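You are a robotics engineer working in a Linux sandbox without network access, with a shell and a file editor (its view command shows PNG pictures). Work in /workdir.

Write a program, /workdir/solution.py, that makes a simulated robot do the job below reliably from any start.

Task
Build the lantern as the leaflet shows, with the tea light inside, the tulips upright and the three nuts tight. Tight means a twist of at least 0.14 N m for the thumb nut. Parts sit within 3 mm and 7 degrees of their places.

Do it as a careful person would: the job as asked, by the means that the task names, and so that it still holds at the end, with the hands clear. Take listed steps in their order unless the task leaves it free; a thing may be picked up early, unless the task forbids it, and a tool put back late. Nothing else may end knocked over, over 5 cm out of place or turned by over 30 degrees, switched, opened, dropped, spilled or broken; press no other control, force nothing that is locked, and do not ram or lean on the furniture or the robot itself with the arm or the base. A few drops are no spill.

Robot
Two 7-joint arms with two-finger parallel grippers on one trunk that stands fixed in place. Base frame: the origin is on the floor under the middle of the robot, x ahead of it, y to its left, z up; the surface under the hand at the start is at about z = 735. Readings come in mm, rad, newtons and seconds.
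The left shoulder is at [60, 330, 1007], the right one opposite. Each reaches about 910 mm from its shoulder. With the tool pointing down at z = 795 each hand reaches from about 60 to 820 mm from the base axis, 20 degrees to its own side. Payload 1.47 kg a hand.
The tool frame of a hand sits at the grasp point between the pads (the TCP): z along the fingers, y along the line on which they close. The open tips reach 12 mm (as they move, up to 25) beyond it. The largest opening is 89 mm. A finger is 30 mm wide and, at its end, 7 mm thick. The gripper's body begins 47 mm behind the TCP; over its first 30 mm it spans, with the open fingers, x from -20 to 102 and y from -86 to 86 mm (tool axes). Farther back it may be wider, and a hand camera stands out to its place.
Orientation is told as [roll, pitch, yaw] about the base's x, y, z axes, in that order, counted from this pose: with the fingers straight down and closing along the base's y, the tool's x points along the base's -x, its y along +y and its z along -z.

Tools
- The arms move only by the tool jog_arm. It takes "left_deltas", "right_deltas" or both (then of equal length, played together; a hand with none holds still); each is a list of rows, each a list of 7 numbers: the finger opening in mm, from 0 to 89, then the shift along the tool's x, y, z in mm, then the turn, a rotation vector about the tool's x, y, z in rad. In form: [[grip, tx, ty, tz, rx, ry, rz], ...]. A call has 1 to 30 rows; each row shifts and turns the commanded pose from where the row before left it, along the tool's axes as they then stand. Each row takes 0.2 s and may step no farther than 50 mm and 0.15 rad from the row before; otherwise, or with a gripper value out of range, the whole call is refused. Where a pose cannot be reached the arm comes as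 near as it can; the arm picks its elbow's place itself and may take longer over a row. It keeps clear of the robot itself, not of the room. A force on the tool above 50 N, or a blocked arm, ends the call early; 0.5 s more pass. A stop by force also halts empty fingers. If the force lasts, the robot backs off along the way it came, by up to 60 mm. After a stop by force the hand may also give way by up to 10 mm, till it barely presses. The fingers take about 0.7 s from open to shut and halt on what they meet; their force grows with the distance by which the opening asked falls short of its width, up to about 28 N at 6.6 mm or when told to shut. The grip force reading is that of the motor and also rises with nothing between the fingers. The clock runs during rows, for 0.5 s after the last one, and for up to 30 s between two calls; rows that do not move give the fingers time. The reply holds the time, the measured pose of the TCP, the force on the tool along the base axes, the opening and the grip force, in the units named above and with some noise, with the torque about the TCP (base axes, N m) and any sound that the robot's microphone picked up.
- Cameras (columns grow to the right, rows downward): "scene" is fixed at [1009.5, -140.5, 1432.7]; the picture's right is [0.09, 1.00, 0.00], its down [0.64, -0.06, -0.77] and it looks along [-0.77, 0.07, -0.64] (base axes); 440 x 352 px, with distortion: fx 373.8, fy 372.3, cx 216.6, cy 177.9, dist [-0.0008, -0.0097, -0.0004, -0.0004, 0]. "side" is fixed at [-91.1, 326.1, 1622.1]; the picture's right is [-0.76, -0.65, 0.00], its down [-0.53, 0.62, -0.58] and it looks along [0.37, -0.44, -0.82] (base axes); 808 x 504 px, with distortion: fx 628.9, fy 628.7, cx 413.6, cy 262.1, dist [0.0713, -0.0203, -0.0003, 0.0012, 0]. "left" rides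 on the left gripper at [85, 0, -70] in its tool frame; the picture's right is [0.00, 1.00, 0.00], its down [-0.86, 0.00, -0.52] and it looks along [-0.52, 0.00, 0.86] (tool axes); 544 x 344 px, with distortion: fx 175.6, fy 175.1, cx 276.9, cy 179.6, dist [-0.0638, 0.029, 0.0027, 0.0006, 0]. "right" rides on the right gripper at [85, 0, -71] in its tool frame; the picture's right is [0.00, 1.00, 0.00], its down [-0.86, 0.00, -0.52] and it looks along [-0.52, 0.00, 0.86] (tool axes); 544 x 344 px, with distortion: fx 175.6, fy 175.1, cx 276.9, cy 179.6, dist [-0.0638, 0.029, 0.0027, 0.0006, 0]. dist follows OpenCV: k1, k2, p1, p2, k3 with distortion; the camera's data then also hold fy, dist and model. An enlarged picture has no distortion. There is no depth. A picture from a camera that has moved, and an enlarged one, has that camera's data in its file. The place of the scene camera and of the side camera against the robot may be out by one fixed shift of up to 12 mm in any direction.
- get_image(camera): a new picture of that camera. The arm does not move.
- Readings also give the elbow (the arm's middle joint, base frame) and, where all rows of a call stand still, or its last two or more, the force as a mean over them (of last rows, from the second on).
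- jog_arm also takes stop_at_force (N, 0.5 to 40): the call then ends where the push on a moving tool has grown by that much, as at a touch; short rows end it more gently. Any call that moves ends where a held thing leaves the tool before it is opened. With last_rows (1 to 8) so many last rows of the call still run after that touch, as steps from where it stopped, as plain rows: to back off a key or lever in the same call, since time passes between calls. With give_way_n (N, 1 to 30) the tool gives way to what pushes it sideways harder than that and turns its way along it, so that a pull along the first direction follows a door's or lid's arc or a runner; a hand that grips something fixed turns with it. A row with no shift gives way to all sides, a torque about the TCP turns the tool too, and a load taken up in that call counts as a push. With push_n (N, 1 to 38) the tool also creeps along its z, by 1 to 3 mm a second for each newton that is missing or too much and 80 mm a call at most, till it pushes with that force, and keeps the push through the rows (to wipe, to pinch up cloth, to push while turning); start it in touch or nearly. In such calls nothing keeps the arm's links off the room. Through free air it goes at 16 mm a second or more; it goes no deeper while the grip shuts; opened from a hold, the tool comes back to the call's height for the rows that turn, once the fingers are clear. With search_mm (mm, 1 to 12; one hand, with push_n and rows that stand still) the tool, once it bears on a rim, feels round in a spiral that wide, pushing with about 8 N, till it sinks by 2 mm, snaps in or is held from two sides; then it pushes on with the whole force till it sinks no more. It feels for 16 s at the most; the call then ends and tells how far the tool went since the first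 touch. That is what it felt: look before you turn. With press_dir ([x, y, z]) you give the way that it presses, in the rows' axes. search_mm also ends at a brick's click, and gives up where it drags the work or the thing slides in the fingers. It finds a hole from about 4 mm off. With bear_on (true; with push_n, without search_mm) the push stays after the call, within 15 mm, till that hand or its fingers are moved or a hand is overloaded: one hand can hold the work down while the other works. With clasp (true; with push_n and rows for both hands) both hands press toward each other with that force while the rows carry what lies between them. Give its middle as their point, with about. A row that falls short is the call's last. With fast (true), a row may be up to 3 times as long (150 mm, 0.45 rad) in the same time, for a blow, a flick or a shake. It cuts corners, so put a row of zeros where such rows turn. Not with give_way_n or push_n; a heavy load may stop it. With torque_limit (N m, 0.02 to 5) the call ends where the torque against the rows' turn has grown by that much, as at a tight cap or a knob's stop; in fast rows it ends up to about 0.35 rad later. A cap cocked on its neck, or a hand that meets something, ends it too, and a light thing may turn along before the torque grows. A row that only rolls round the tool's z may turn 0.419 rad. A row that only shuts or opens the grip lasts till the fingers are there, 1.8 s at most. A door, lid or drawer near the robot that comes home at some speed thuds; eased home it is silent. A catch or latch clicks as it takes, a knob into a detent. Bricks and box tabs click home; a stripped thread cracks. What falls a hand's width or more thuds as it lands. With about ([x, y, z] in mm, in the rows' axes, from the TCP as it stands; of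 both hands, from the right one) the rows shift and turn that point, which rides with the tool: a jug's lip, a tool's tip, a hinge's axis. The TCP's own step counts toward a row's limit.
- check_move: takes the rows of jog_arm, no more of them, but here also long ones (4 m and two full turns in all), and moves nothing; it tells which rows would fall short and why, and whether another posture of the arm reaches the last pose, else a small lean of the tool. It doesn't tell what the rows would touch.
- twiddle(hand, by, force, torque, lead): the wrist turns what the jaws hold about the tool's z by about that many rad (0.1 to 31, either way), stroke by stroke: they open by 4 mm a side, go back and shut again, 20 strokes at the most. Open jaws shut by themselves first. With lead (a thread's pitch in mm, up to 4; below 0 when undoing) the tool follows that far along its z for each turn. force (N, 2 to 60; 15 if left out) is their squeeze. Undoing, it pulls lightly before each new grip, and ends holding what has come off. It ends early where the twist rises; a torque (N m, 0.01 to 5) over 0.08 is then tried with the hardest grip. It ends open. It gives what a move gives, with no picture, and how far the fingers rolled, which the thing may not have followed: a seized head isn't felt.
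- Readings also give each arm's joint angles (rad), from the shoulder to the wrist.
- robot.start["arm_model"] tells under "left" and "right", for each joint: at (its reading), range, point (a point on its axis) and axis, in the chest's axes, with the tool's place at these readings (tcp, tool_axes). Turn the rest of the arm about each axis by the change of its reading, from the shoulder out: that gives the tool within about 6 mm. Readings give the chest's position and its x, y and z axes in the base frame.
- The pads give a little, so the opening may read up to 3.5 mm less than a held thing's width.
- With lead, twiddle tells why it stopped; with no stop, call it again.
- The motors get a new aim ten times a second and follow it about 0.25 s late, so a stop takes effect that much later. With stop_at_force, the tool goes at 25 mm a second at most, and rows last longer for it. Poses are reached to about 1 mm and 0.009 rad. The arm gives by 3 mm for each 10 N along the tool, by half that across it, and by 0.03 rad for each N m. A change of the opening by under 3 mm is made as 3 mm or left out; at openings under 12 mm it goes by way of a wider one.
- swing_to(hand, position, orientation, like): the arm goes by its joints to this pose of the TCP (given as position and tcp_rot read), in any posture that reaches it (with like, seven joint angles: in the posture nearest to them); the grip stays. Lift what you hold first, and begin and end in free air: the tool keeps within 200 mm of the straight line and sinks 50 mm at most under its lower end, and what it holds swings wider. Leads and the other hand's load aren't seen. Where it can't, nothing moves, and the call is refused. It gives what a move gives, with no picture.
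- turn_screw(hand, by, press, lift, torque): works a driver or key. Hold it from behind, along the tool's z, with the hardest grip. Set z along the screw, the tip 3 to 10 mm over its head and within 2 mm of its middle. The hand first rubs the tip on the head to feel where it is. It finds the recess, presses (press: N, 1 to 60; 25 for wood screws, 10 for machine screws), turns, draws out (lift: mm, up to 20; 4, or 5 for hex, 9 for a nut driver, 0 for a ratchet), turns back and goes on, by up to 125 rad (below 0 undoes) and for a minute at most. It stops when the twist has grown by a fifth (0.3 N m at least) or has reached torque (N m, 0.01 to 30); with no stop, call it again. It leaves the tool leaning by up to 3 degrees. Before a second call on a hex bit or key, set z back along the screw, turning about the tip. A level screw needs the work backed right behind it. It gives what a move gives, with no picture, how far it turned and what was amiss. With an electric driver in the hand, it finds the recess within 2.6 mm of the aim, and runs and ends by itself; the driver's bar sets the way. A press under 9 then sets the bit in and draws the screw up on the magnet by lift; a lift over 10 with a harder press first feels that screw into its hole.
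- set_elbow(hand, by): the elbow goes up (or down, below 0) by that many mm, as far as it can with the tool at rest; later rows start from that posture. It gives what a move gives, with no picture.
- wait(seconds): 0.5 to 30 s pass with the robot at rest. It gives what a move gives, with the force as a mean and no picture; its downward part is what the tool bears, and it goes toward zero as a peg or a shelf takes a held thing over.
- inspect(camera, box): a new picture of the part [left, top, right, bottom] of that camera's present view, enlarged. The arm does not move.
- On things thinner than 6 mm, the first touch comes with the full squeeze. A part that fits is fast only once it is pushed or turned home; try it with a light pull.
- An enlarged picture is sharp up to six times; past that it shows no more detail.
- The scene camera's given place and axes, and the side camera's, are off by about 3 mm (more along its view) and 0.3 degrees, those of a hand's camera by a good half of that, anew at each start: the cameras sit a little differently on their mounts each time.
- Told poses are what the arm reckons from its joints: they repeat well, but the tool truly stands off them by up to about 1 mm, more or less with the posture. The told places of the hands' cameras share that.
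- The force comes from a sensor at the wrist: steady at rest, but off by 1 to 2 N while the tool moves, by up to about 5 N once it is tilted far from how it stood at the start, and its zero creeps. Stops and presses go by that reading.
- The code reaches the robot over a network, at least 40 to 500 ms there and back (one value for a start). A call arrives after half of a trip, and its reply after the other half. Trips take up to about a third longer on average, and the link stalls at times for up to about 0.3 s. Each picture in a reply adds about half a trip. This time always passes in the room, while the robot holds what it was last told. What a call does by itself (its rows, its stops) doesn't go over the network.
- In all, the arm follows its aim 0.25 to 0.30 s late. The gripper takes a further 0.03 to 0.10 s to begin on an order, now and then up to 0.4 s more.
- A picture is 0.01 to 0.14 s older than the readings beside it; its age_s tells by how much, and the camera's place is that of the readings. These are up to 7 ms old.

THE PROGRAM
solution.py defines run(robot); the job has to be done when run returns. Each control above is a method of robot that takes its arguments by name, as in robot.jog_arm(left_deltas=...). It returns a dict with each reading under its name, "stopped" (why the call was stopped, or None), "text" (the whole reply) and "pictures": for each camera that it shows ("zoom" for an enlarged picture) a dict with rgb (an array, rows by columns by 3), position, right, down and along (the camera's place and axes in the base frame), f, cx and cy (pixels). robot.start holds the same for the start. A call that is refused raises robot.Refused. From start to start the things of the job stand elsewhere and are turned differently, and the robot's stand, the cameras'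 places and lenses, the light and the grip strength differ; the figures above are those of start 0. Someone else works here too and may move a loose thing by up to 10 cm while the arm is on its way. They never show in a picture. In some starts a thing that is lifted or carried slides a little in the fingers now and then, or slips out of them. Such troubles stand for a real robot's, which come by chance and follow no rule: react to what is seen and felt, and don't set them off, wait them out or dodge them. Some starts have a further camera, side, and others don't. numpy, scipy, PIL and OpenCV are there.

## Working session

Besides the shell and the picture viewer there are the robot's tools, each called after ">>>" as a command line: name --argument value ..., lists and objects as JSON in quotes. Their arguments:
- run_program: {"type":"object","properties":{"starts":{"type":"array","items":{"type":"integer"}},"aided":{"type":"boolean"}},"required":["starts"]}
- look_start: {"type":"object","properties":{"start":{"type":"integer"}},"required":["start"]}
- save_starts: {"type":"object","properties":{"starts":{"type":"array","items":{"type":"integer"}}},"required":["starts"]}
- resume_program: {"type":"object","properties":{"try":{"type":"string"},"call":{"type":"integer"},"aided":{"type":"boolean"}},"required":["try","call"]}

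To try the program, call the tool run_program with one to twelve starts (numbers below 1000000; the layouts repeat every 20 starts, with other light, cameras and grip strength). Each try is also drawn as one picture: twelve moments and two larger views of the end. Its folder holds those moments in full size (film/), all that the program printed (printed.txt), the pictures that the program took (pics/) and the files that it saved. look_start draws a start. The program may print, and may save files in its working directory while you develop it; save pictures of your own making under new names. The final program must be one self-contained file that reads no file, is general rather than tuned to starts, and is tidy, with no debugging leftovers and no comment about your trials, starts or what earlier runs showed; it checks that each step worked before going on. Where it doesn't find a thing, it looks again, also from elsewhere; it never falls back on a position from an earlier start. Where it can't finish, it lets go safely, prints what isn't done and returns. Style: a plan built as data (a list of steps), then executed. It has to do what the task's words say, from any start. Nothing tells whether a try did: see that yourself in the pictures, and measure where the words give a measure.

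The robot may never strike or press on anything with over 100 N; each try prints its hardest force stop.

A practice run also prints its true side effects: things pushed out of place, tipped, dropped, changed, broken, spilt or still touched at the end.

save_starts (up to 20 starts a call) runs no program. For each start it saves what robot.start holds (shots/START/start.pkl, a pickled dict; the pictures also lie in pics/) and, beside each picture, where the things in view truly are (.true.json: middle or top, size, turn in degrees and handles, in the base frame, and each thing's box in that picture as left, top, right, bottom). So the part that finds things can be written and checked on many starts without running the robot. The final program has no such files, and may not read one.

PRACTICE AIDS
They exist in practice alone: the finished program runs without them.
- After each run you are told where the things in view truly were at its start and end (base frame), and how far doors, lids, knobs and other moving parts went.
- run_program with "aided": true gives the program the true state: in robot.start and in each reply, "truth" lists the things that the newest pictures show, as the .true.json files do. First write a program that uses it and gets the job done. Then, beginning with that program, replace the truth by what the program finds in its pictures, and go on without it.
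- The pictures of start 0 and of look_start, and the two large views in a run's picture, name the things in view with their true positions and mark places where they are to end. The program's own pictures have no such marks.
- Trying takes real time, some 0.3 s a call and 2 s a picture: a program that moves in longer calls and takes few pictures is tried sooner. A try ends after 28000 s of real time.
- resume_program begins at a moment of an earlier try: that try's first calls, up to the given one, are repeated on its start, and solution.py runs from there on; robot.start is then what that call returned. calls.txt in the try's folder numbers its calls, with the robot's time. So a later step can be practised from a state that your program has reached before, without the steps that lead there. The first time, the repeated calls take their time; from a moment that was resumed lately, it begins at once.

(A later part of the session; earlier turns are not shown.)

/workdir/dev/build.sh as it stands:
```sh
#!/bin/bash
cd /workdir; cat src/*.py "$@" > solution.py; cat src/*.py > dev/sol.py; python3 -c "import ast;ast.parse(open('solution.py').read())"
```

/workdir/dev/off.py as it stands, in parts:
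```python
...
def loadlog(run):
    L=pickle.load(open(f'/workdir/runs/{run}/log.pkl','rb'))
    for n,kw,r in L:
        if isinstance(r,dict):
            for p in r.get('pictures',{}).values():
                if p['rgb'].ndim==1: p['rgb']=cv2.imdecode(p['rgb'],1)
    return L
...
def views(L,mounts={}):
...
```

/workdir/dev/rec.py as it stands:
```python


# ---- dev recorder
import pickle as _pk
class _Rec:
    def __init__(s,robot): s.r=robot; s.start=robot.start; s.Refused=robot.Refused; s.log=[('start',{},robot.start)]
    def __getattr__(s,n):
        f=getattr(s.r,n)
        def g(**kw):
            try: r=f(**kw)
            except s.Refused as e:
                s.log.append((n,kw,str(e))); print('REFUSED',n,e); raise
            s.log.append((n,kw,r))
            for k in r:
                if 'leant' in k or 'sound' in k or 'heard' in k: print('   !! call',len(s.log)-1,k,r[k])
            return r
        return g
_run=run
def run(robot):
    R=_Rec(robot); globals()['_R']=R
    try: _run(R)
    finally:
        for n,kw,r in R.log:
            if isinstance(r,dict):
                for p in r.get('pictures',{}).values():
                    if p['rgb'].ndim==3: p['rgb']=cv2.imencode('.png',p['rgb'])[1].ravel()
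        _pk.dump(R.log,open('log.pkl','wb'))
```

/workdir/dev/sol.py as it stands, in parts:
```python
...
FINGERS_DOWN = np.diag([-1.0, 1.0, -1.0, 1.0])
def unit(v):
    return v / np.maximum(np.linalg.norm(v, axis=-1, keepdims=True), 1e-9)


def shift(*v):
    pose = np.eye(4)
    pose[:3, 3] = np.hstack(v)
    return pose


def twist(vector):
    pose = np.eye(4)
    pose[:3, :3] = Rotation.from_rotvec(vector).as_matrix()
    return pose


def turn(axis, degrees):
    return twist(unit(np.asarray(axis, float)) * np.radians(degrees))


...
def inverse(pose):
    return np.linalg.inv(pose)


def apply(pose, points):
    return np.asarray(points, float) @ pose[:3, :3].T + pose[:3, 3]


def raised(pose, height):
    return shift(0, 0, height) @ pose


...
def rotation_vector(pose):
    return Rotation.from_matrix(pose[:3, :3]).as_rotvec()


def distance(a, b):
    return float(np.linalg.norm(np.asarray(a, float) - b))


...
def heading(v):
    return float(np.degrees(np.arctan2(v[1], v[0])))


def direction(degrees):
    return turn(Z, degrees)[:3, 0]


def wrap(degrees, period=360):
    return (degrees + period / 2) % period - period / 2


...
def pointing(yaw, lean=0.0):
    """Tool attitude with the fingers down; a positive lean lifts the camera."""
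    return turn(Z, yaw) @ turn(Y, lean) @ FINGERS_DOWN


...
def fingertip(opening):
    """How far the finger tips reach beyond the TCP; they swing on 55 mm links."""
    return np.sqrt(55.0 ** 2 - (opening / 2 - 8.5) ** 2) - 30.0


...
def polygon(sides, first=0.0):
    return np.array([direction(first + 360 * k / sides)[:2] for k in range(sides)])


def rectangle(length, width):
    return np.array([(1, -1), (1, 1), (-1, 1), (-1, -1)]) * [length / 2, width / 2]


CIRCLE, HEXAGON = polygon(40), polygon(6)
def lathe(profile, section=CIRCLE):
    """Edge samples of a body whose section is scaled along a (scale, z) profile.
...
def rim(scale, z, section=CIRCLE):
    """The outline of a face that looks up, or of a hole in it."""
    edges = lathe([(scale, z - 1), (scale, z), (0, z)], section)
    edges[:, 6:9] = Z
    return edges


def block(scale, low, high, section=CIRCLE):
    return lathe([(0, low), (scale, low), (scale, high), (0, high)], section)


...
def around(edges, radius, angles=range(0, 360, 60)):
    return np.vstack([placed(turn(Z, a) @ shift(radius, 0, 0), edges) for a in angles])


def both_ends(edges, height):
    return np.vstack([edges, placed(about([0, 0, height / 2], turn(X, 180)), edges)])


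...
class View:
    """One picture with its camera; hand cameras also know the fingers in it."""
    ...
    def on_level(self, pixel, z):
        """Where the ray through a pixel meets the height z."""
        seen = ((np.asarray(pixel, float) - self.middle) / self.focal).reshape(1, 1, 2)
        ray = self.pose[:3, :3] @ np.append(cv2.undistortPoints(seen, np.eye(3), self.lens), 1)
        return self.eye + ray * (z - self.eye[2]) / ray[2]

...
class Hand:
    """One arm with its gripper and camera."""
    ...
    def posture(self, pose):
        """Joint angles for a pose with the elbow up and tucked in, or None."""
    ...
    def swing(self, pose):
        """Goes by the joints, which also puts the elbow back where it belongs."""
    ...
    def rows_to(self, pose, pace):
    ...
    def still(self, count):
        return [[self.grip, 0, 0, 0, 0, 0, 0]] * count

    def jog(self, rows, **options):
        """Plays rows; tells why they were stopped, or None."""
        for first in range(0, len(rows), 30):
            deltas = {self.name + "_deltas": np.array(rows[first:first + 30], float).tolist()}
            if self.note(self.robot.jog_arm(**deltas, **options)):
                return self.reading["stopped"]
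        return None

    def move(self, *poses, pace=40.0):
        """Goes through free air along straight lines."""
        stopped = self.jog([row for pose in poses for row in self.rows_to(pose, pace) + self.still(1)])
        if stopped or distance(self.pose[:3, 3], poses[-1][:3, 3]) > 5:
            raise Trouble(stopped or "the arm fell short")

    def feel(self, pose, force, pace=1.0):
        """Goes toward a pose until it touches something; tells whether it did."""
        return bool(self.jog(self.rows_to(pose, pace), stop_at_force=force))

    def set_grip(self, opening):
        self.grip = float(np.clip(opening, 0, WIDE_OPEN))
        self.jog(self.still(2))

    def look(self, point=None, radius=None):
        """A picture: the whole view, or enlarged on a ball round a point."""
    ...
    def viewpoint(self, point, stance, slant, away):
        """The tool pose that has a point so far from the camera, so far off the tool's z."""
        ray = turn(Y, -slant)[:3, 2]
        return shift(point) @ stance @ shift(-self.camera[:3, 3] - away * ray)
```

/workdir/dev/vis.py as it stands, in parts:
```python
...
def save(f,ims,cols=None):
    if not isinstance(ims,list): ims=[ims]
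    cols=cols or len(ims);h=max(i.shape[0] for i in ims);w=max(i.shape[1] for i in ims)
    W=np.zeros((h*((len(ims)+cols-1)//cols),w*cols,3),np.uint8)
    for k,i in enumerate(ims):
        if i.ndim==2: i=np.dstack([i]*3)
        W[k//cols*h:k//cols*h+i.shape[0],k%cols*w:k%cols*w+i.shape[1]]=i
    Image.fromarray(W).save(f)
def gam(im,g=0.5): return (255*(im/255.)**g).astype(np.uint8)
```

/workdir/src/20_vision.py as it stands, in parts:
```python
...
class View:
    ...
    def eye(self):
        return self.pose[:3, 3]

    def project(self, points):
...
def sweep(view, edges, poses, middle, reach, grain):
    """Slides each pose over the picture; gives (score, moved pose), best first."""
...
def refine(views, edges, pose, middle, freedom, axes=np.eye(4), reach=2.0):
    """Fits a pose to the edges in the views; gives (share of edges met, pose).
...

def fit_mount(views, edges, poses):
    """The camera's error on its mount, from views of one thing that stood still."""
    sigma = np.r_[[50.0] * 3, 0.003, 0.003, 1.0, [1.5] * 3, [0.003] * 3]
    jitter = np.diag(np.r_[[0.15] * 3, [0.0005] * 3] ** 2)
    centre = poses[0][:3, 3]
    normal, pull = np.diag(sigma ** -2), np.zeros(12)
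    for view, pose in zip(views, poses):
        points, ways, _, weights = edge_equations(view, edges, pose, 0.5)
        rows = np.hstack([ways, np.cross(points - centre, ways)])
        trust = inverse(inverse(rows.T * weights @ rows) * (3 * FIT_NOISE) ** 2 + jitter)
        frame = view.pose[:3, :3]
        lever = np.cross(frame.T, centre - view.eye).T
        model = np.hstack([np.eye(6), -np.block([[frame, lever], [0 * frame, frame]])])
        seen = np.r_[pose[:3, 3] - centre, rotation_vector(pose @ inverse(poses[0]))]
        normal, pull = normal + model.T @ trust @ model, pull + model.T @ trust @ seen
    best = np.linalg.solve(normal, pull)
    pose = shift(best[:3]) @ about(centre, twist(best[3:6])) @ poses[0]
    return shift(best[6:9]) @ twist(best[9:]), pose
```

View /tmp/m.png

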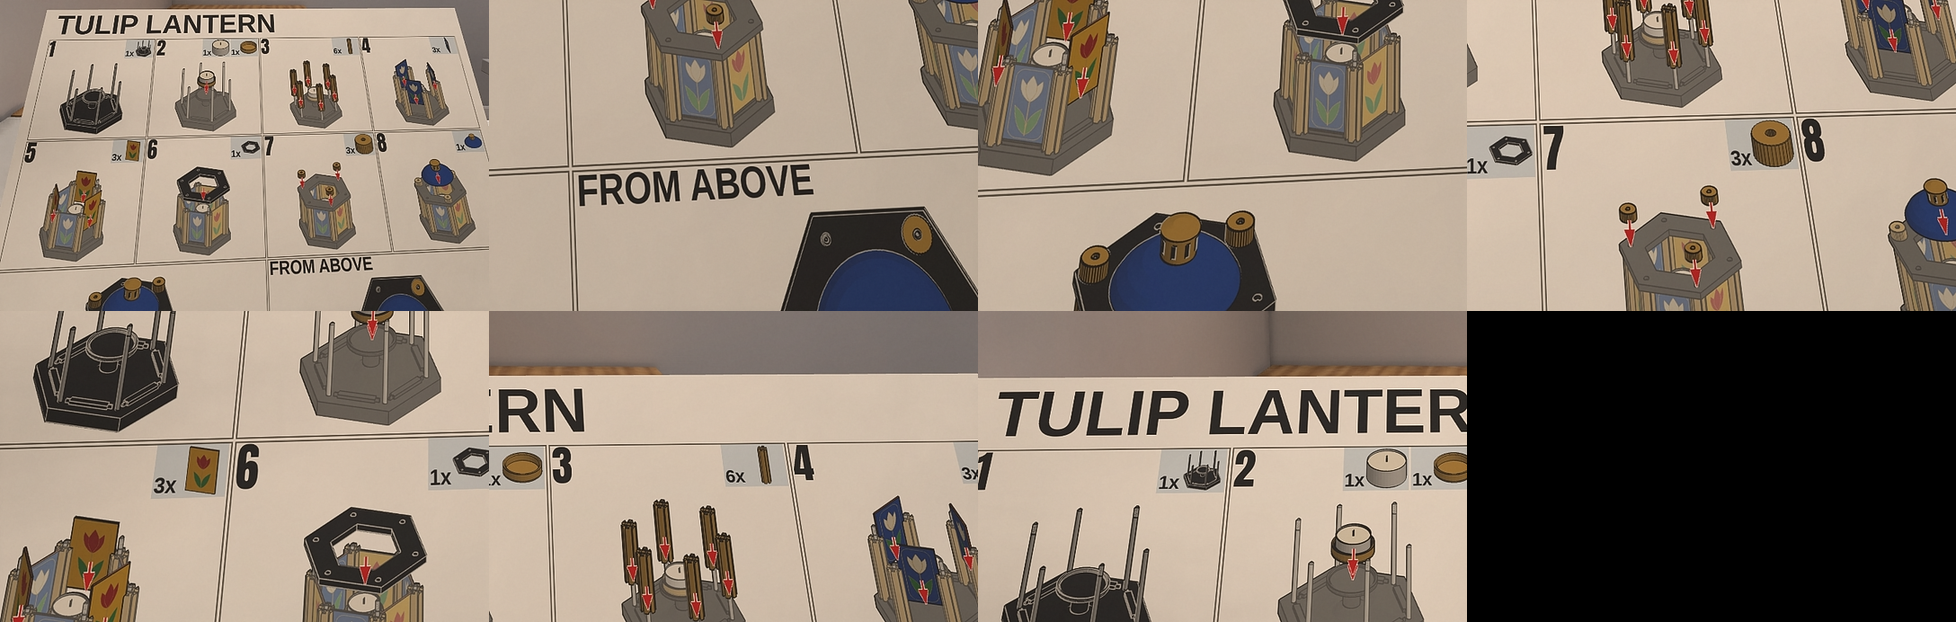

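```bash
cd /workdir
cat > src/15_kinds.py <<'E'
# --------------------------------------------------------------- the parts

@dataclass(frozen=True, eq=False)
class Kind:
    """A sort of part: its looks and how the fingers take it from above."""

    name: str
    colour: str
    edges: np.ndarray
    height: float
    period: float        # the turn that leaves it looking the same; 0 if it is round
    width: float         # between the pads
    bite: float          # how far below its top the finger tips reach
    offset: float = 0.0  # of the grip from its axis

    @property
    def middle(self):
        return np.array([0, 0, self.height / 2])

    @property
    def radius(self):
        return float(np.linalg.norm(self.edges[:, :2], axis=1).max())

    @property
    def size(self):
        return float(np.hypot(self.radius, self.height / 2))


def rod_tip(flat, chamfer):
    return lathe([(2.5, -9), (2.5, -8), (2.5, -chamfer), (flat, 0), (0, 0)], polygon(24))


ROD_CIRCLE = 62.0
SHORT_ROD, LONG_ROD = 100.5, 114.5
SHORT_TIP, LONG_TIP = rod_tip(1.0, 1.8), rod_tip(1.5, 1.5)
PLATE, LEDGE, PEDESTAL = 12.0, 17.0, 47.5

POST_END = np.vstack([around(rim(2.95, 84, polygon(3, 180)), 7.97, range(30, 390, 60)),
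                      rim(5.22, 84, polygon(12)), rim(3.02, 84, polygon(12))])
POST_SIDES = lathe([(9.78, -1), (9.78, 0), (9.78, 84), (9.78, 85)], polygon(12, 15))
SHEET = block(1, 0, 79, rectangle(51, 2))

POST = Kind("post", "brass", np.vstack([POST_SIDES, both_ends(POST_END, 84)]), 84, 60, 18.9, 28)
BLUE_PANEL = Kind("blue panel", "blue", SHEET, 79, 180, 2, 22)
YELLOW_PANEL = Kind("yellow panel", "brass", SHEET, 79, 180, 2, 22)
CUP = Kind("cup", "brass", lathe([(0, 0), (21.8, 0), (22.9, 1.1), (22.9, 12), (21.1, 12),
                                  (20.1, 10.5), (20.1, 0)]), 12, 0, 45.8, 8)
TEA_LIGHT = Kind("tea light", "white", block(19.1, 0, 16), 16, 0, 38, 6)
RING = Kind("ring", "dark", np.vstack([
    lathe([(43.2, 0), (75.3, 0), (75.3, 8), (43.2, 8), (43.2, 0), (75.3, 0)], HEXAGON),
    both_ends(around(rim(3.25, 8), ROD_CIRCLE), 8)]), 8, 60, 27.8, 6.5, 51.3)
NUT = Kind("nut", "brass", np.vstack([block(10.1, 0, 12), both_ends(rim(2.7, 12), 12)]), 12, 0, 20, 9)
ROOF = Kind("roof", "blue", np.vstack([rim(47, 5), rim(15, 51)]), 51, 0, 30, 16)


E
python3 - <<'E'
import re
s=open('/workdir/src/20_vision.py').read()
i=s.index('def fit_mount')
s=s[:i]+'''def fit_mount(views, sightings):
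    """The camera's error on its mount, and the true place of a point seen in all views."""
    rays = [unit(apply(inverse(view.pose), point)) for view, point in zip(views, sightings)]

    def errors(x):
        mount = shift(x[3:6]) @ twist(x[6:] / 1000)
        misses = [np.cross(ray, apply(inverse(view.told @ mount), x[:3]))
                  for view, ray in zip(views, rays)]
        return np.r_[np.ravel(misses) / 0.15, x[3:6] / 1.5, x[6:] / 3.0]

    x = least_squares(errors, np.r_[sightings[0], np.zeros(6)], loss="soft_l1", f_scale=2.0).x
    return shift(x[3:6]) @ twist(x[6:] / 1000), x[:3]


'''
open('/workdir/src/20_vision.py','w').write(s)
E
dev/build.sh; cat > /tmp/a.py <<'E'
from off import *
L=loadlog('008_start10');V=views(L);ks=sorted(V);print(ks,len(ks))
B=np.array([570,-52,747.])
def sight(v,E,T,reach=5):
    sc,T=sweep(v,E,[T],np.zeros(3),reach,.15)[0]
    sc,T=refine([v],E,T,np.zeros(3),[2,2,2,.01,.01,.01],reach=.6);return sc,T[:3,3]
for cam in('left','right'):
    k=[i for i in ks if V[i].cam==cam][1:]
    vs=[V[i] for i in k[8:16]]
    S=[sight(v,SHORT_TIP,shift(B+[0,-62,100.5])) for v in vs]
    for s in S: print(round(s[0],2),s[1])
    m,P=fit_mount(vs,[s[1] for s in S]);print(cam,m[:3,3],rotation_vector(m)*1000,P-B)
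    for v,s in zip(vs,S): print('  miss',np.cross(unit(apply(inverse(v.pose),s[1])),apply(inverse(v.told@m),P)))
    rest=[V[i] for i in k[16:]]
    for v in rest: v.pose=v.told@m
    for j in range(6):
        c=B+62*direction(30+60*j)+[0,0,100.5+14*(j%2)]
        two=[v for v in rest if np.linalg.norm(v.project(c)-[272,173])<60]
        E=LONG_TIP if j%2 else SHORT_TIP
        A=0;b=0
        for v in two:
            d=unit(sight(v,E,shift(c))[1]-v.eye);M=np.eye(3)-np.outer(d,d);A=A+M;b=b+M@v.eye
        if len(two)>1: print(j,len(two),np.linalg.solve(A,b)-c)
E
dev/py /tmp/a.py
```

```text
[1, 2, 6, 9, 12, 15, 18, 21, 24, 27, 30, 33, 36, 39, 42, 45, 48, 51, 54, 57, 60, 63, 66, 69, 72, 75, 78] 27Traceback (most recent call last):
  File "/tmp/a.py", line 10, in <module>
    S=[sight(v,SHORT_TIP,shift(B+[0,-62,100.5])) for v in vs]
       ~~~~~^^^^^^^^^^^^^^^^^^^^^^^^^^^^^^^^^^^^
  File "/tmp/a.py", line 5, in sight
    sc,T=sweep(v,E,[T],np.zeros(3),reach,.15)[0]
         ~~~~~~~~~~~~~~~~~~~~~~~~~~~~~~~~~~~~^^^
IndexError: list index out of range
```

```bash
cd /workdir && cat runs/008_start10/printed.txt | head; python3 - <<'E'
s=open('/tmp/a.py').read()
s=s.replace("for cam in('left','right'):","for i in ks: print(i,V[i].cam,V[i].eye-B,V[i].project(B+[0,-62,100]))\nfor cam in():")
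open('/tmp/b.py','w').write(s)
E
dev/py /tmp/b.py
```

```text
no reach [+570.0 -114.0 +849.0] 90
no reach [+570.0 -114.0 +849.0] 270
no reach [+570.0 -114.0 +849.0] 180
Traceback (most recent call last):
  File "solution.py", line 568, in run
    try: _run(R)
[1, 2, 6, 9, 12, 15, 18, 21, 24, 27, 30, 33, 36, 39, 42, 45, 48, 51, 54, 57, 60, 63, 66, 69, 72, 75, 78] 27
1 left [-216.7  201.6  344.2] [136.88 210.78]
2 right [-251.  -176.1  410.6] [326.87 202.87]
6 left [-54.5  85.  340.1] [ -151.45 -1378.45]
9 left [-54.  130.4 224.2] [ -6612.8  -28234.05]
12 left [-54.   50.  233.7] [ -727.89 -2820.47]
15 left [-54.  174.2 248.3] [ -112.19 -1212.69]
18 left [-53.8  -5.1 257.4] [ -738.44 -2599.21]
21 left [-15.6 131.1 228.8] [2214.86 -316.66]
24 left [-54.6 169.  229.2] [ 522.06 1068.93]
27 left [ 18.1 130.5 355.1] [1130.05  -42.49]
30 left [   1.1 -107.   358.3] [280.58 180.65]
33 left [  0.4 -61.9 241.8] [282.38 185.73]
36 left [   1.1 -141.9  252.2] [279.51 177.21]
39 left [  0.3 -17.6 266.3] [281.58 183.16]
42 left [ 39.7 -61.7 247.1] [277.95 182.17]
45 left [ 54.8  31.3 241.6] [ 1019.98 -1295.72]
48 left [ 54.9 -53.2 260.8] [ 702.54 -469.45]
51 left [  1.1  62.3 255.6] [  291.33 -1909.35]
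54 left [  1.1 -22.4 274.7] [ 282.45 -760.74]
57 left [-52.8  30.7 241.5] [ -442.55 -1291.87]
60 left [-52.3 -53.8 260.5] [-132.83 -465.04]
63 left [-52.8 -31.9 256.7] [-168.09 -121.08]
66 left [ -52.1 -116.   275. ] [-31.94 -27.06]
69 left [  1.6 -62.6 241.4] [281.08 179.14]
72 left [   1.4 -146.9  260.5] [281.32 173.35]
75 left [ 54.8 -31.5 256.1] [ 735.31 -118.97]
78 left [  52.7 -114.7  275. ] [595.44 -25.2 ]
```

```bash
cd /workdir && cat > dev/t2.py <<'E'
def sight(view, edges, point, reach):
    found = sweep(view, edges, [shift(point)], 0 * Z, reach, 0.15)
    score, pose = refine([view], edges, found[0][1], 0 * Z, [2, 2, 2, .01, .01, .01], reach=0.6)
    return view.on_level(view.project(pose[:3, 3]), point[2])
def pp(T): return f"{T[:3,3]} up{T[:2,2]*1000} yaw{heading(T[:3,0]):.1f}"
def run(robot):
    np.set_printoptions(suppress=True,linewidth=250,precision=2,floatmode='fixed')
    L,R=Hand(robot,'left'),Hand(robot,'right')
    T={}
    for t in robot.start['truth']: T.setdefault(t['name'],[]).append(np.array(t['centre']))
    P=sorted(T['corner post'],key=lambda p:p[0]);B=np.array([P[0][0]+140,P[0][1]-130,747])
    R.swing(shift(330,-330,1050)@pointing(270))
    def go(h,p,yaw,lean,sl,d,rad,sw=False):
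        V=h.viewpoint(p,pointing(yaw,lean),sl,d)
        if h.posture(V) is None: print('no reach',p,yaw);return
        (h.swing if sw else h.move)(V);h.jog(h.still(3));return h.look(p,rad)
    h=L;lan=shift(B)@turn(Z,90)
    tip=lambda k:62*direction(60*k)+(SHORT_ROD if k%2 else LONG_ROD)*Z
    c=apply(lan,tip(1));vs=[];ps=[]
    for i,a in enumerate(((0,0,10,260),(0,0,0,140),(0,0,28,170),(0,30,15,170),(0,-20,18,220),(90,0,15,150),(180,0,15,150),(90,0,15,280))):
        v=go(h,c,h.yaw+a[0],*a[1:],8,i==0)
        if v: vs.append(v);ps.append(sight(v,SHORT_TIP,c,6))
    h.mount,p=fit_mount(vs,ps);print('mount',h.mount[:3,3],rotation_vector(h.mount)*1000,p-c)
    print([round(float(np.linalg.norm(np.cross(unit(apply(inverse(v.pose),s)),apply(inverse(v.told@h.mount),p)))),2) for v,s in zip(vs,ps)])
    lan=shift(p-c)@lan;Q=[]
    for k in range(6):
        c=apply(lan,tip(k));Q.append(sight(go(h,c,h.yaw,0,0,140,8,k==0),SHORT_TIP if k%2 else LONG_TIP,c,4))
    Q=np.array(Q);m=Q.mean(0);yaw=90+np.mean([wrap(heading(q-m)-90-60*k) for k,q in enumerate(Q)])
    lan=shift(m[:2],lan[2,3])@turn(Z,yaw);print('lantern',pp(lan),'res',np.array([distance(Q[k],apply(lan,tip(k))) for k in range(6)]))
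    jobs=[(POST,shift(B+[x,y,0]),lan@turn(Z,60*k)@shift(62,0,PLATE)@turn(Z,-90-60*k),90) for (x,y),k in zip([(-140,130),(-55,130),(30,130),(-120,180),(-35,180),(50,180)],(3,4,2,5,1,0))]
    jobs+=[(BLUE_PANEL,shift(B+[x,y,0])@turn(Z,90),lan@turn(Z,a)@shift(53.69,0,LEDGE)@turn(Z,wrap(a+90,180)-a),0) for (x,y),a in zip([(-134,250),(36,250),(-29,330),(-49,250),(-114,330),(56,330)],(-30,90,210,30,150,270))]
    for kind,pose,seat,a in jobs:
        print('---',kind.name)
        top=apply(pose,[0,0,kind.height]);mid=apply(pose,kind.middle)
        if kind is POST:
            v=go(h,top,90,0,15,150,15,True)
            sc,pose=sweep(v,POST_END,[pose@turn(Z,d) for d in (-5,0,5)],[0,0,84],6,.3)[0]
            sc,pose=refine([v],POST_END,pose,[0,0,84],[3,3,3,.01,.01,5],reach=1)
        else:
            v=go(h,top,90,0,10,150,35,True)
            E=rim(1,79,rectangle(51,2))
            sc,pose=sweep(v,E,[pose],[0,0,79],6,.3)[0]
            sc,pose=refine([v],E,pose,[0,0,79],[3,3,3,.01,.01,5],reach=1)
        print('seen',round(sc,2),pp(pose))
        G=pose@turn(Z,a)@shift(0,kind.offset,kind.height-kind.bite+fingertip(kind.width))@FINGERS_DOWN
        h.grip=kind.width+24;h.move(raised(G,kind.bite+15));t=h.feel(G,6,5);h.set_grip(0)
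        held=inverse(h.pose)@pose;print('grip',t,h.opening,h.force,'held',pp(held))
        held[1,3]=0
        def inhand(tag):
            h.jog(h.still(3));p=h.pose@held;v=h.look(apply(p,kind.middle),kind.size*.8)
            sc,p=refine([v],kind.edges,p,kind.middle,[3,.7,3,1,4,3],h.pose,2.)
            q=inverse(h.pose)@p;print(tag,len(robot.log)-1,round(sc,2),pp(q),h.opening,h.force);return q
        inhand('closed')
        up=135 if kind is POST else 135
        hover=raised(seat,125-seat[2,3]+lan[2,3])
        h.move(raised(h.aim,up),hover@inverse(held))
        q=inhand('hover ')
        if kind is POST: held=q
        goal=seat@inverse(held)
        first=(LONG_ROD if wrap(heading(seat[:3,3]-m)-90,120)**2<100 else SHORT_ROD) if kind is POST else PLATE+84
        H=raised(goal,first+4+lan[2,3]-seat[2,3]);h.move(H)
        for j in range(4):
            h.jog(h.still(2));e=(H@held)[:3,3]-(h.pose@held)[:3,3];print('   err',e,end='')
            if np.linalg.norm(e[:2])<.45: break
            h.jog(h.rows_to(shift(e[:2],0)@h.aim,10))
        h.look(apply(h.pose@held,[0,0,0]),30);robot.inspect(camera='scene',box=[int(x) for x in np.r_[(u:=View(robot.start['pictures']['scene']).project((h.pose@held)[:3,3]))-[37,30],u+[37,30]]])
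        t=h.feel(raised(h.aim,-12),4,1.5);print('\n enter',t,(h.pose@held)[:3,3]-seat[:3,3],h.force)
        if t:
            h.jog(h.still(10),push_n=6,search_mm=3);print(' search',(h.pose@held)[:3,3]-seat[:3,3],h.force,h.reading['text'][-300:]);h.aim=h.pose
        t=h.feel(raised(goal,8),10,4);print(' down',t,(h.pose@held)[:3,3]-seat[:3,3],h.force)
        t=h.feel(raised(goal,-4),6,1.2);print(' seat',t,(h.pose@held)[:3,3]-seat[:3,3],h.force)
        h.set_grip(kind.width+14);h.move(raised(h.aim,70))
    h.look();h.look(apply(lan,[0,0,70]),90)
E
dev/build.sh dev/t2.py dev/rec.py
```

```text
(no output)
```

>>> run_program --starts '[1]' --aided true

```text
start 1: the program crashed; ended at 0 s after 0 calls; force stops 0; side effects: none; picture: runs/009_start1/film.png
truly, at the start (base frame, mm): candle cup middle [234.0, -27.0, 753.0], turned 178.0 degrees; tea light middle [302.0, 166.0, 757.0], turned -24.0 degrees; corner post middle [280.0, 228.0, 789.0], turned -90.0 degrees; corner post middle [300.0, 278.0, 789.0], turned -90.0 degrees; corner post middle [365.0, 228.0, 789.0], turned -90.0 degrees; corner post middle [385.0, 278.0, 789.0], turned -90.0 degrees; corner post middle [450.0, 228.0, 789.0], turned -90.0 degrees; corner post middle [470.0, 278.0, 789.0], turned -90.0 degrees; blue tulip panel middle [286.0, 348.0, 786.0], turned -90.0 degrees; yellow tulip panel middle [306.0, 428.0, 786.0], turned -90.0 degrees; blue tulip panel middle [391.0, 428.0, 786.0], turned -90.0 degrees; yellow tulip panel middle [371.0, 348.0, 786.0], turned -90.0 degrees; blue tulip panel middle [456.0, 348.0, 786.0], turned -90.0 degrees; yellow tulip panel middle [476.0, 428.0, 786.0], turned -90.0 degrees; top ring middle [430.0, -97.0, 751.0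], turned -90.0 degrees; lantern roof middle [405.0, -237.0, 772.0], turned -90.0 degrees
truly, at the end (base frame, mm): candle cup middle [234.0, -27.0, 753.0], turned 178.0 degrees; tea light middle [302.0, 166.0, 757.0], turned -24.0 degrees; corner post middle [280.0, 228.0, 789.0], turned -90.0 degrees; corner post middle [300.0, 278.0, 789.0], turned -90.0 degrees; corner post middle [365.0, 228.0, 789.0], turned -90.0 degrees; corner post middle [385.0, 278.0, 789.0], turned -90.0 degrees; corner post middle [450.0, 228.0, 789.0], turned -90.0 degrees; corner post middle [470.0, 278.0, 789.0], turned -90.0 degrees; blue tulip panel middle [286.0, 348.0, 786.0], turned -90.0 degrees; yellow tulip panel middle [306.0, 428.0, 786.0], turned -90.0 degrees; blue tulip panel middle [391.0, 428.0, 786.0], turned -90.0 degrees; yellow tulip panel middle [371.0, 348.0, 786.0], turned -90.0 degrees; blue tulip panel middle [456.0, 348.0, 786.0], turned -90.0 degrees; yellow tulip panel middle [476.0, 428.0, 786.0], turned -90.0 degrees; top ring middle [430.0, -97.0, 751.0], turned -90.0 degrees; lantern roof middle [405.0, -237.0, 772.0], turned -90.0 degrees
Traceback (most recent call last):
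  File "solution.py", line 628
    h.look(apply(h.pose@held,[0,0,0]),30);robot.inspect(camera='scene',box=[int(x) for x in np.r_[(u:=View(robot.start['pictures']['scene']).project((h.pose@held)[:3,3]))-[37,30],u+[37,30]]])
                                                                                                   ^^^^^^^^^^^^^^^^^^^^^^^^^^^^^^^^^^^^^^^^^^^^^^^^^^^^^^^^^^^^^^^^^^^^^^
SyntaxError: assignment expression cannot be used in a comprehension iterable expression
```

```bash
cd /workdir && python3 - <<'E'
s=open('dev/t2.py').read()
s=s.replace("robot.inspect(camera='scene',box=[int(x) for x in np.r_[(u:=View(robot.start['pictures']['scene']).project((h.pose@held)[:3,3]))-[37,30],u+[37,30]]])","u=View(robot.start['pictures']['scene']).project((h.pose@held)[:3,3]);robot.inspect(camera='scene',box=[int(x) for x in np.r_[u-[37,30],u+[37,30]]])")
open('dev/t2.py','w').write(s)
E
sed -i 's/import ast;ast.parse(open(.solution.py.).read())/compile(open(\x27solution.py\x27).read(),\x27s\x27,\x27exec\x27)/' dev/build.sh; cat dev/build.sh; dev/build.sh dev/t2.py dev/rec.py; python3 -m pyflakes --version
```

```text
#!/bin/bash
cd /workdir; cat src/*.py "$@" > solution.py; cat src/*.py > dev/sol.py; python3 -c "compile(open('solution.py').read(),'s','exec')"
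python3.13: No module named pyflakes
```

>>> run_program --starts '[1]' --aided true

```text
start 1: the program ran to its end; ended at 517 s after 348 calls; force stops 0; side effects: none; picture: runs/010_start1/film.png
truly, at the start (base frame, mm): candle cup middle [234.0, -27.0, 753.0], turned 178.0 degrees; tea light middle [302.0, 166.0, 757.0], turned -24.0 degrees; corner post middle [280.0, 228.0, 789.0], turned -90.0 degrees; corner post middle [300.0, 278.0, 789.0], turned -90.0 degrees; corner post middle [365.0, 228.0, 789.0], turned -90.0 degrees; corner post middle [385.0, 278.0, 789.0], turned -90.0 degrees; corner post middle [450.0, 228.0, 789.0], turned -90.0 degrees; corner post middle [470.0, 278.0, 789.0], turned -90.0 degrees; blue tulip panel middle [286.0, 348.0, 786.0], turned -90.0 degrees; yellow tulip panel middle [306.0, 428.0, 786.0], turned -90.0 degrees; blue tulip panel middle [391.0, 428.0, 786.0], turned -90.0 degrees; yellow tulip panel middle [371.0, 348.0, 786.0], turned -90.0 degrees; blue tulip panel middle [456.0, 348.0, 786.0], turned -90.0 degrees; yellow tulip panel middle [476.0, 428.0, 786.0], turned -90.0 degrees; top ring middle [430.0, -97.0, 751.0], turned -90.0 degrees; lantern roof middle [405.0, -237.0, 772.0], turned -90.0 degrees
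truly, at the end (base frame, mm): candle cup middle [234.0, -27.0, 753.0], turned 178.0 degrees; tea light middle [302.0, 166.0, 757.0], turned -24.0 degrees; corner post middle [420.0, 36.0, 805.0], turned -89.0 degrees; corner post middle [473.0, 129.0, 805.0], turned -88.0 degrees; corner post middle [474.0, 67.0, 805.0], turned -90.0 degrees; corner post middle [366.0, 129.0, 805.0], turned -88.0 degrees; corner post middle [367.0, 66.0, 805.0], turned -86.0 degrees; corner post middle [419.0, 161.0, 805.0], turned -89.0 degrees; blue tulip panel middle [447.0, 145.0, 806.0], turned -30.0 degrees; yellow tulip panel middle [393.0, 52.0, 806.0], turned -30.0 degrees; blue tulip panel middle [447.0, 52.0, 806.0], turned -150.0 degrees; yellow tulip panel middle [392.0, 145.0, 806.0], turned -150.0 degrees; blue tulip panel middle [366.0, 98.0, 806.0], turned -90.0 degrees; yellow tulip panel middle [473.0, 98.0, 806.0], turned -90.0 degrees; top ring middle [430.0, -97.0, 751.0], turned -90.0 degrees; lantern roof middle [405.0, -237.0, 772.0], turned -90.0 degrees
10  2.60]
hover  241 0.49 [-0.95 -0.08 81.76] up[-16.56   2.41] yaw179.9 2.1 [ 0.00  0.00 -0.60]
   err [-0.26 -0.57 -0.05]   err [0.24 0.53 0.15]   err [0.24 0.53 0.15]   err [-0.46 -0.47  0.35]
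 enter False [-0.24 -0.29 70.95] [-0.10 -0.70 -0.50]
 down False [-0.62 -0.19  8.85] [-3.90 -2.20  1.20]
 seat False [-0.66  0.01 -2.95] [-2.50 -3.20  1.70]
--- blue panel
seen 0.77 [393.20 429.18 745.76] up[0.00 0.00] yaw89.6
grip False 2.1 [-3.10 -0.20  1.40] held [ 0.17 -2.25 81.83] up[-2.00  8.00] yaw179.9
closed 265 0.57 [ 1.28 -0.98 82.19] up[20.34  8.79] yaw179.7 2.1 [-3.30 -0.40  1.60]
hover  268 0.47 [ 2.22  0.06 81.68] up[-25.58   3.13] yaw-179.7 2.1 [ 0.00 -0.20 -0.60]
   err [-0.10  0.10 -0.01]
 enter False [ 0.30  0.10 71.91] [ 0.20 -0.40 -0.50]
 down False [0.25 0.35 9.71] [ 2.40 -1.00 -0.50]
 seat False [ 0.17  0.49 -3.19] [ 0.60 -1.10 -0.50]
--- blue panel
seen 0.84 [373.42 349.21 744.84] up[0.00 0.00] yaw89.8
grip False 2.1 [-3.70  0.20  1.90] held [ 0.02 -2.44 81.64] up[ 2.00 10.00] yaw-179.9
closed 285 0.32 [-1.77 -0.84 80.05] up[-7.80 22.61] yaw-179.6 2.1 [-4.00 -0.10  2.40]
hover  288 0.56 [-0.31  0.09 81.66] up[-8.08  4.99] yaw179.9 2.1 [-0.30 -0.30 -0.40]
   err [ 0.30 -0.25 -0.30]
 enter False [ 0.00  0.05 70.70] [ 0.00 -0.30 -0.50]
 down False [-0.44 -0.03  8.70] [ 0.10 -0.80 -0.80]
 seat False [-0.16  0.61 -3.01] [ 0.60 -1.10 -0.50]
--- blue panel
seen 0.78 [308.44 428.93 745.49] up[-0.00  0.00] yaw89.8
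grip False 2.1 [-3.70  0.30  1.70] held [-0.23 -2.54 81.69] up[-0.00 11.00] yaw-179.9
closed 305 0.48 [ 0.09 -0.41 81.73] up[-2.88  7.82] yaw179.5 2.1 [-3.80  0.30  1.80]
hover  308 0.35 [-4.76 -0.73 80.01] up[14.37 21.11] yaw179.9 2.1 [-0.30 -0.30 -0.70]
   err [ 0.35 -0.34  0.35]   err [-0.55  0.06  0.25]   err [ 0.45 -0.34  0.35]   err [-0.55 -0.04 -0.25]
 enter False [-0.55 -0.46 71.25] [-0.20 -0.20 -0.40]
 down False [-0.53 -0.01  8.85] [-0.30 -1.00 -0.70]
 seat False [-0.55  0.24 -3.25] [-0.60 -0.40 -0.70]
--- blue panel
seen 0.67 [478.43 428.67 746.40] up[-0.00 -0.00] yaw89.6
grip False 2.1 [-3.50 -1.10  2.10] held [-0.68 -2.76 81.48] up[5.00 9.00] yaw-179.8
closed 332 0.31 [-2.88 -0.77 79.82] up[ 5.38 23.15] yaw180.0 2.1 [-3.60 -0.90  2.00]
hover  335 0.68 [-0.75 -0.08 81.18] up[ 5.65 -3.64] yaw-179.5 2.1 [-0.20  0.00 -0.60]
   err [ 0.39  0.63 -0.36]   err [ 0.09 -0.27 -0.16]
 enter False [ 0.21 -0.17 71.36] [-0.50  0.10 -0.90]
 down False [-0.29 -0.43  9.26] [-0.20  0.20 -0.50]
 seat False [-0.49 -0.17 -2.84] [-0.20 -0.50  0.60]
```

```bash
cd /workdir; head -70 runs/010_start1/printed.txt | cut -c1-400
```

```text
mount [-0.76  1.18 -2.53] [-1.00  2.89  2.72] [0.19 0.91 5.16]
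[0.11, 0.06, 0.14, 0.15, 0.14, 0.13, 0.04, 0.19]
lantern [420.17  98.90 752.16] up[0.00 0.00] yaw89.9 res [0.16 0.13 0.13 0.19 0.08 0.21]
--- post
seen 0.54 [280.11 228.86 746.99] up[ 0.00 -0.00] yaw2.2
grip False 18.9 [ 0.10 -0.40  0.30] held [ 0.13  0.23 80.61] up[0.00 2.00] yaw-90.1
closed 53 0.43 [-2.83  0.14 82.27] up[25.63 -7.55] yaw-88.5 18.9 [ 0.20 -0.20  0.30]
hover  56 0.47 [-3.29 -0.02 81.64] up[29.31 -5.24] yaw-88.2 18.9 [-0.10  0.00 -1.10]
   err [ 0.04 -0.47  0.36]   err [ 0.14 -0.47  0.36]   err [-0.36  0.81  0.66]   err [0.14 0.11 0.56]
 enter True [-0.04 -0.31 87.64] [0.00 0.10 0.50]
 search [0.44 1.21 7.64] [-0.30 -0.30 -0.90] 73, 0.087, 2.417, 0.059, 1.452, -1.641]
right_elbow: [-94.0, -306.1, 1260.0]
left joints allow a turn about the tool's z of: [2.967, -3.84]
the left tool went since the first touch: [0.0, 1.9, -80.0]
chest position: [-0.0, -0.1, 1006.9]
chest axes: [[1.0, 0.0, 0.0], [0.0, 1.0, 0.0], [0.0, 0.0, 1.0]]
 down False [0.88 1.37 7.84] [-0.30  2.80  0.40]
 seat False [ 0.57  1.39 -2.25] [-0.30  3.00  2.50]
--- post
seen 0.54 [365.40 228.65 747.13] up[ 0.00 -0.00] yaw2.2
grip False 18.9 [-0.10  0.10  0.40] held [ 0.40 -0.44 80.37] up[-4.00 -2.00] yaw-90.2
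closed 80 0.43 [-2.76 -0.09 81.64] up[25.25 -3.95] yaw-88.1 18.9 [-0.20 -0.10  0.20]
hover  83 0.46 [-2.24 -0.27 81.74] up[19.08 -2.67] yaw-88.8 18.9 [ 0.10  0.00 -0.90]
   err [ 0.48 -0.39  0.43]   err [-0.42 -0.09  0.33]
 enter True [  0.92  -0.21 100.67] [-0.10  0.00  0.20]
 search [ 0.40  1.57 87.57] [0.00 0.20 0.10] 094, -4.014]
the left tool went since the first touch: [-1.4, 2.4, -13.1]
chest position: [-0.0, -0.1, 1006.9]
chest axes: [[1.0, 0.0, 0.0], [0.0, 1.0, 0.0], [0.0, 0.0, 1.0]]
stopped in row 10 (left hand): it sank and bears again, or is held from two sides; the commanded pose is now the measured one
 down True [ 0.20  1.51 86.87] [ 0.10  0.00 -0.60]
 seat False [ 0.80  0.37 -2.33] [-0.60  3.40  2.00]
--- post
seen 0.55 [450.28 228.69 747.02] up[0.00 0.00] yaw2.1
grip False 18.9 [0.00 0.20 0.30] held [-0.27 -0.49 80.58] up[-0.00 -0.00] yaw-90.1
closed 105 0.48 [-2.99 -0.49 81.32] up[26.74  1.12] yaw-88.1 18.9 [0.10 0.30 0.50]
hover  108 0.52 [-1.81 -0.56 81.07] up[12.76  2.58] yaw-88.1 18.9 [ 0.10  0.30 -1.00]
   err [ 0.39 -0.78  0.25]   err [-0.41  0.82  0.05]   err [ 0.19 -0.58  0.45]   err [-0.22  0.00  0.65]
 enter True [  0.52  -0.30 101.15] [-0.40  0.40  0.70]
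 search [ 1.30  0.93 88.15] [ 0.00 -0.10 -0.30] .094, -4.712]
the left tool went since the first touch: [1.3, 1.6, -13.1]
chest position: [-0.0, -0.1, 1006.9]
chest axes: [[1.0, 0.0, 0.0], [0.0, 1.0, 0.0], [0.0, 0.0, 1.0]]
stopped in row 10 (left hand): it sank and bears again, or is held from two sides; the commanded pose is now the measured one
 down True [ 1.40  0.73 87.65] [-0.20  0.10 -1.00]
 seat True [ 1.49 -0.27 -1.75] [-1.60  0.70  0.40]
--- post
seen 0.53 [300.39 278.86 747.12] up[0.00 0.00] yaw-2.4
grip False 18.9 [-0.10  0.10  0.20] held [ 0.37 -0.48 81.09] up[2.00 2.00] yaw-90.0
closed 134 0.44 [-2.64 -0.53 83.05] up[19.60  2.73] yaw-86.0 18.9 [-0.30 -0.10  0.10]
hover  137 0.58 [-2.04 -0.78 82.34] up[22.95  2.00] yaw-92.6 18.9 [ 0.10  0.10 -0.90]
   err [ 0.32 -0.55  0.13]   err [-0.58  0.05  0.33]   err [0.72 0.35 0.33]   err [-0.68 -0.35  0.43]
 enter True [-0.62 -0.45 87.87] [0.10 0.10 0.20]
 search [1.54 1.48 8.68] [-0.40  0.40 -0.80] 73, 0.087, 2.417, 0.059, 1.452, -1.641]
right_elbow: [-94.9, -306.3, 1260.1]
left joints allow a turn about the tool's z of: [1.92, -4.189]
the left tool went since the first touch: [0.8, 1.6, -79.1]
chest position: [-0.0, -0.1, 1006.9]
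chest axes: [[1.0, 0.0, 0.0], [0.0, 1.0, 0.0], [0.0, 0.0, 1.0]]
 down False [0.65 0.52 8.27] [ 0.20  1.90 -1.00]
 seat False [ 0.70 -0.11 -2.43] [-0.10  3.90  1.80]
--- post
seen 0.53 [385.33 278.52 747.14] up[-0.00 -0.00] yaw-2.4
grip False 18.9 [0.00 0.20 0.40] held [-0.24 -0.32 81.06] up[0.00 0.00] yaw-90.0
closed 162 0.45 [-3.14 -0.54 83.08] up[15.43 -2.75] yaw-86.0 18.9 [-0.10  0.30  0.20]
hover  165 0.59 [-2.78 -0.15 82.29] up[22.50 -2.05] yaw-91.3 18.9 [-0.40  0.10 -1.10]
   err [ 0.13 -0.49  0.39]   err [ 0.13 -0.49  0.49]   err [ 0.43  0.31 -0.21]   err [-0.47  0.81  0.09]
 enter True [-0.27  0.79 85.51] [-0.10  0.20 -1.20]
 search [-0.03 -0.36  6.01] [-0.20  4.40 -0.20] ight_grasp_force: 0.1
right_joint angles: [-0.126, -0.73, 0.086, 2.417, 0.059, 1.452, -1.641]
```

View /workdir/runs/010_start1/film.png

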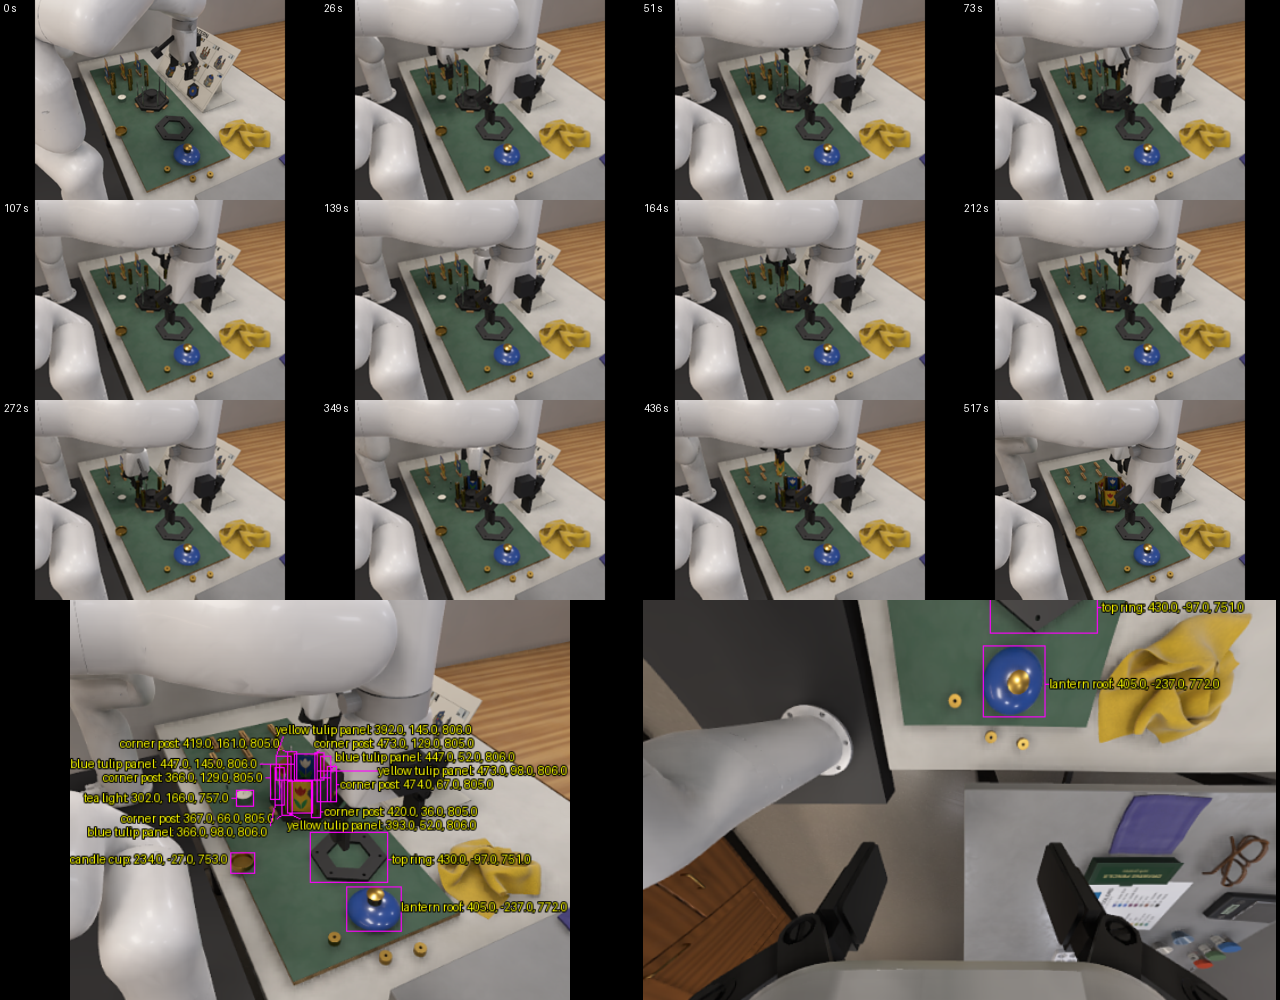

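```bash
cd /workdir
sed -i 's/, 7.97, range(30, 390, 60)),/, 7.97),/; s/SHORT_ROD, LONG_ROD = .*/SHORT_ROD, LONG_ROD = 105.8, 120.0/; s/PLATE, LEDGE, PEDESTAL = .*/PLATE, LEDGE, PEDESTAL = 16.0, 19.5, 51.0/' src/15_kinds.py; dev/build.sh; cat > /tmp/a.py <<'E'
from off import *
m=shift(-.76,1.18,-2.53)@twist(np.array([-1,2.89,2.72])/1000)
L=loadlog('010_start1');V=views(L,{'left':m});ks=sorted(V);print(ks)
i=ks.index(53);j=ks.index(265)
save('/tmp/m.png',[gam(V[k].rgb,.6) for k in ks[i-1:i+4]+ks[j-1:j+4]+ks[-2:]],4)
E
dev/py /tmp/a.py
```

```text
[1, 2, 6, 9, 12, 15, 18, 21, 24, 27, 30, 33, 36, 39, 42, 45, 48, 53, 56, 65, 66, 75, 80, 83, 88, 89, 100, 105, 108, 117, 118, 129, 134, 137, 147, 148, 157, 162, 165, 175, 176, 185, 190, 193, 196, 197, 206, 211, 214, 223, 224, 233, 238, 241, 251, 252, 260, 265, 268, 271, 272, 280, 285, 288, 291, 292, 300, 305, 308, 318, 319, 327, 332, 335, 340, 341, 347, 348]
```

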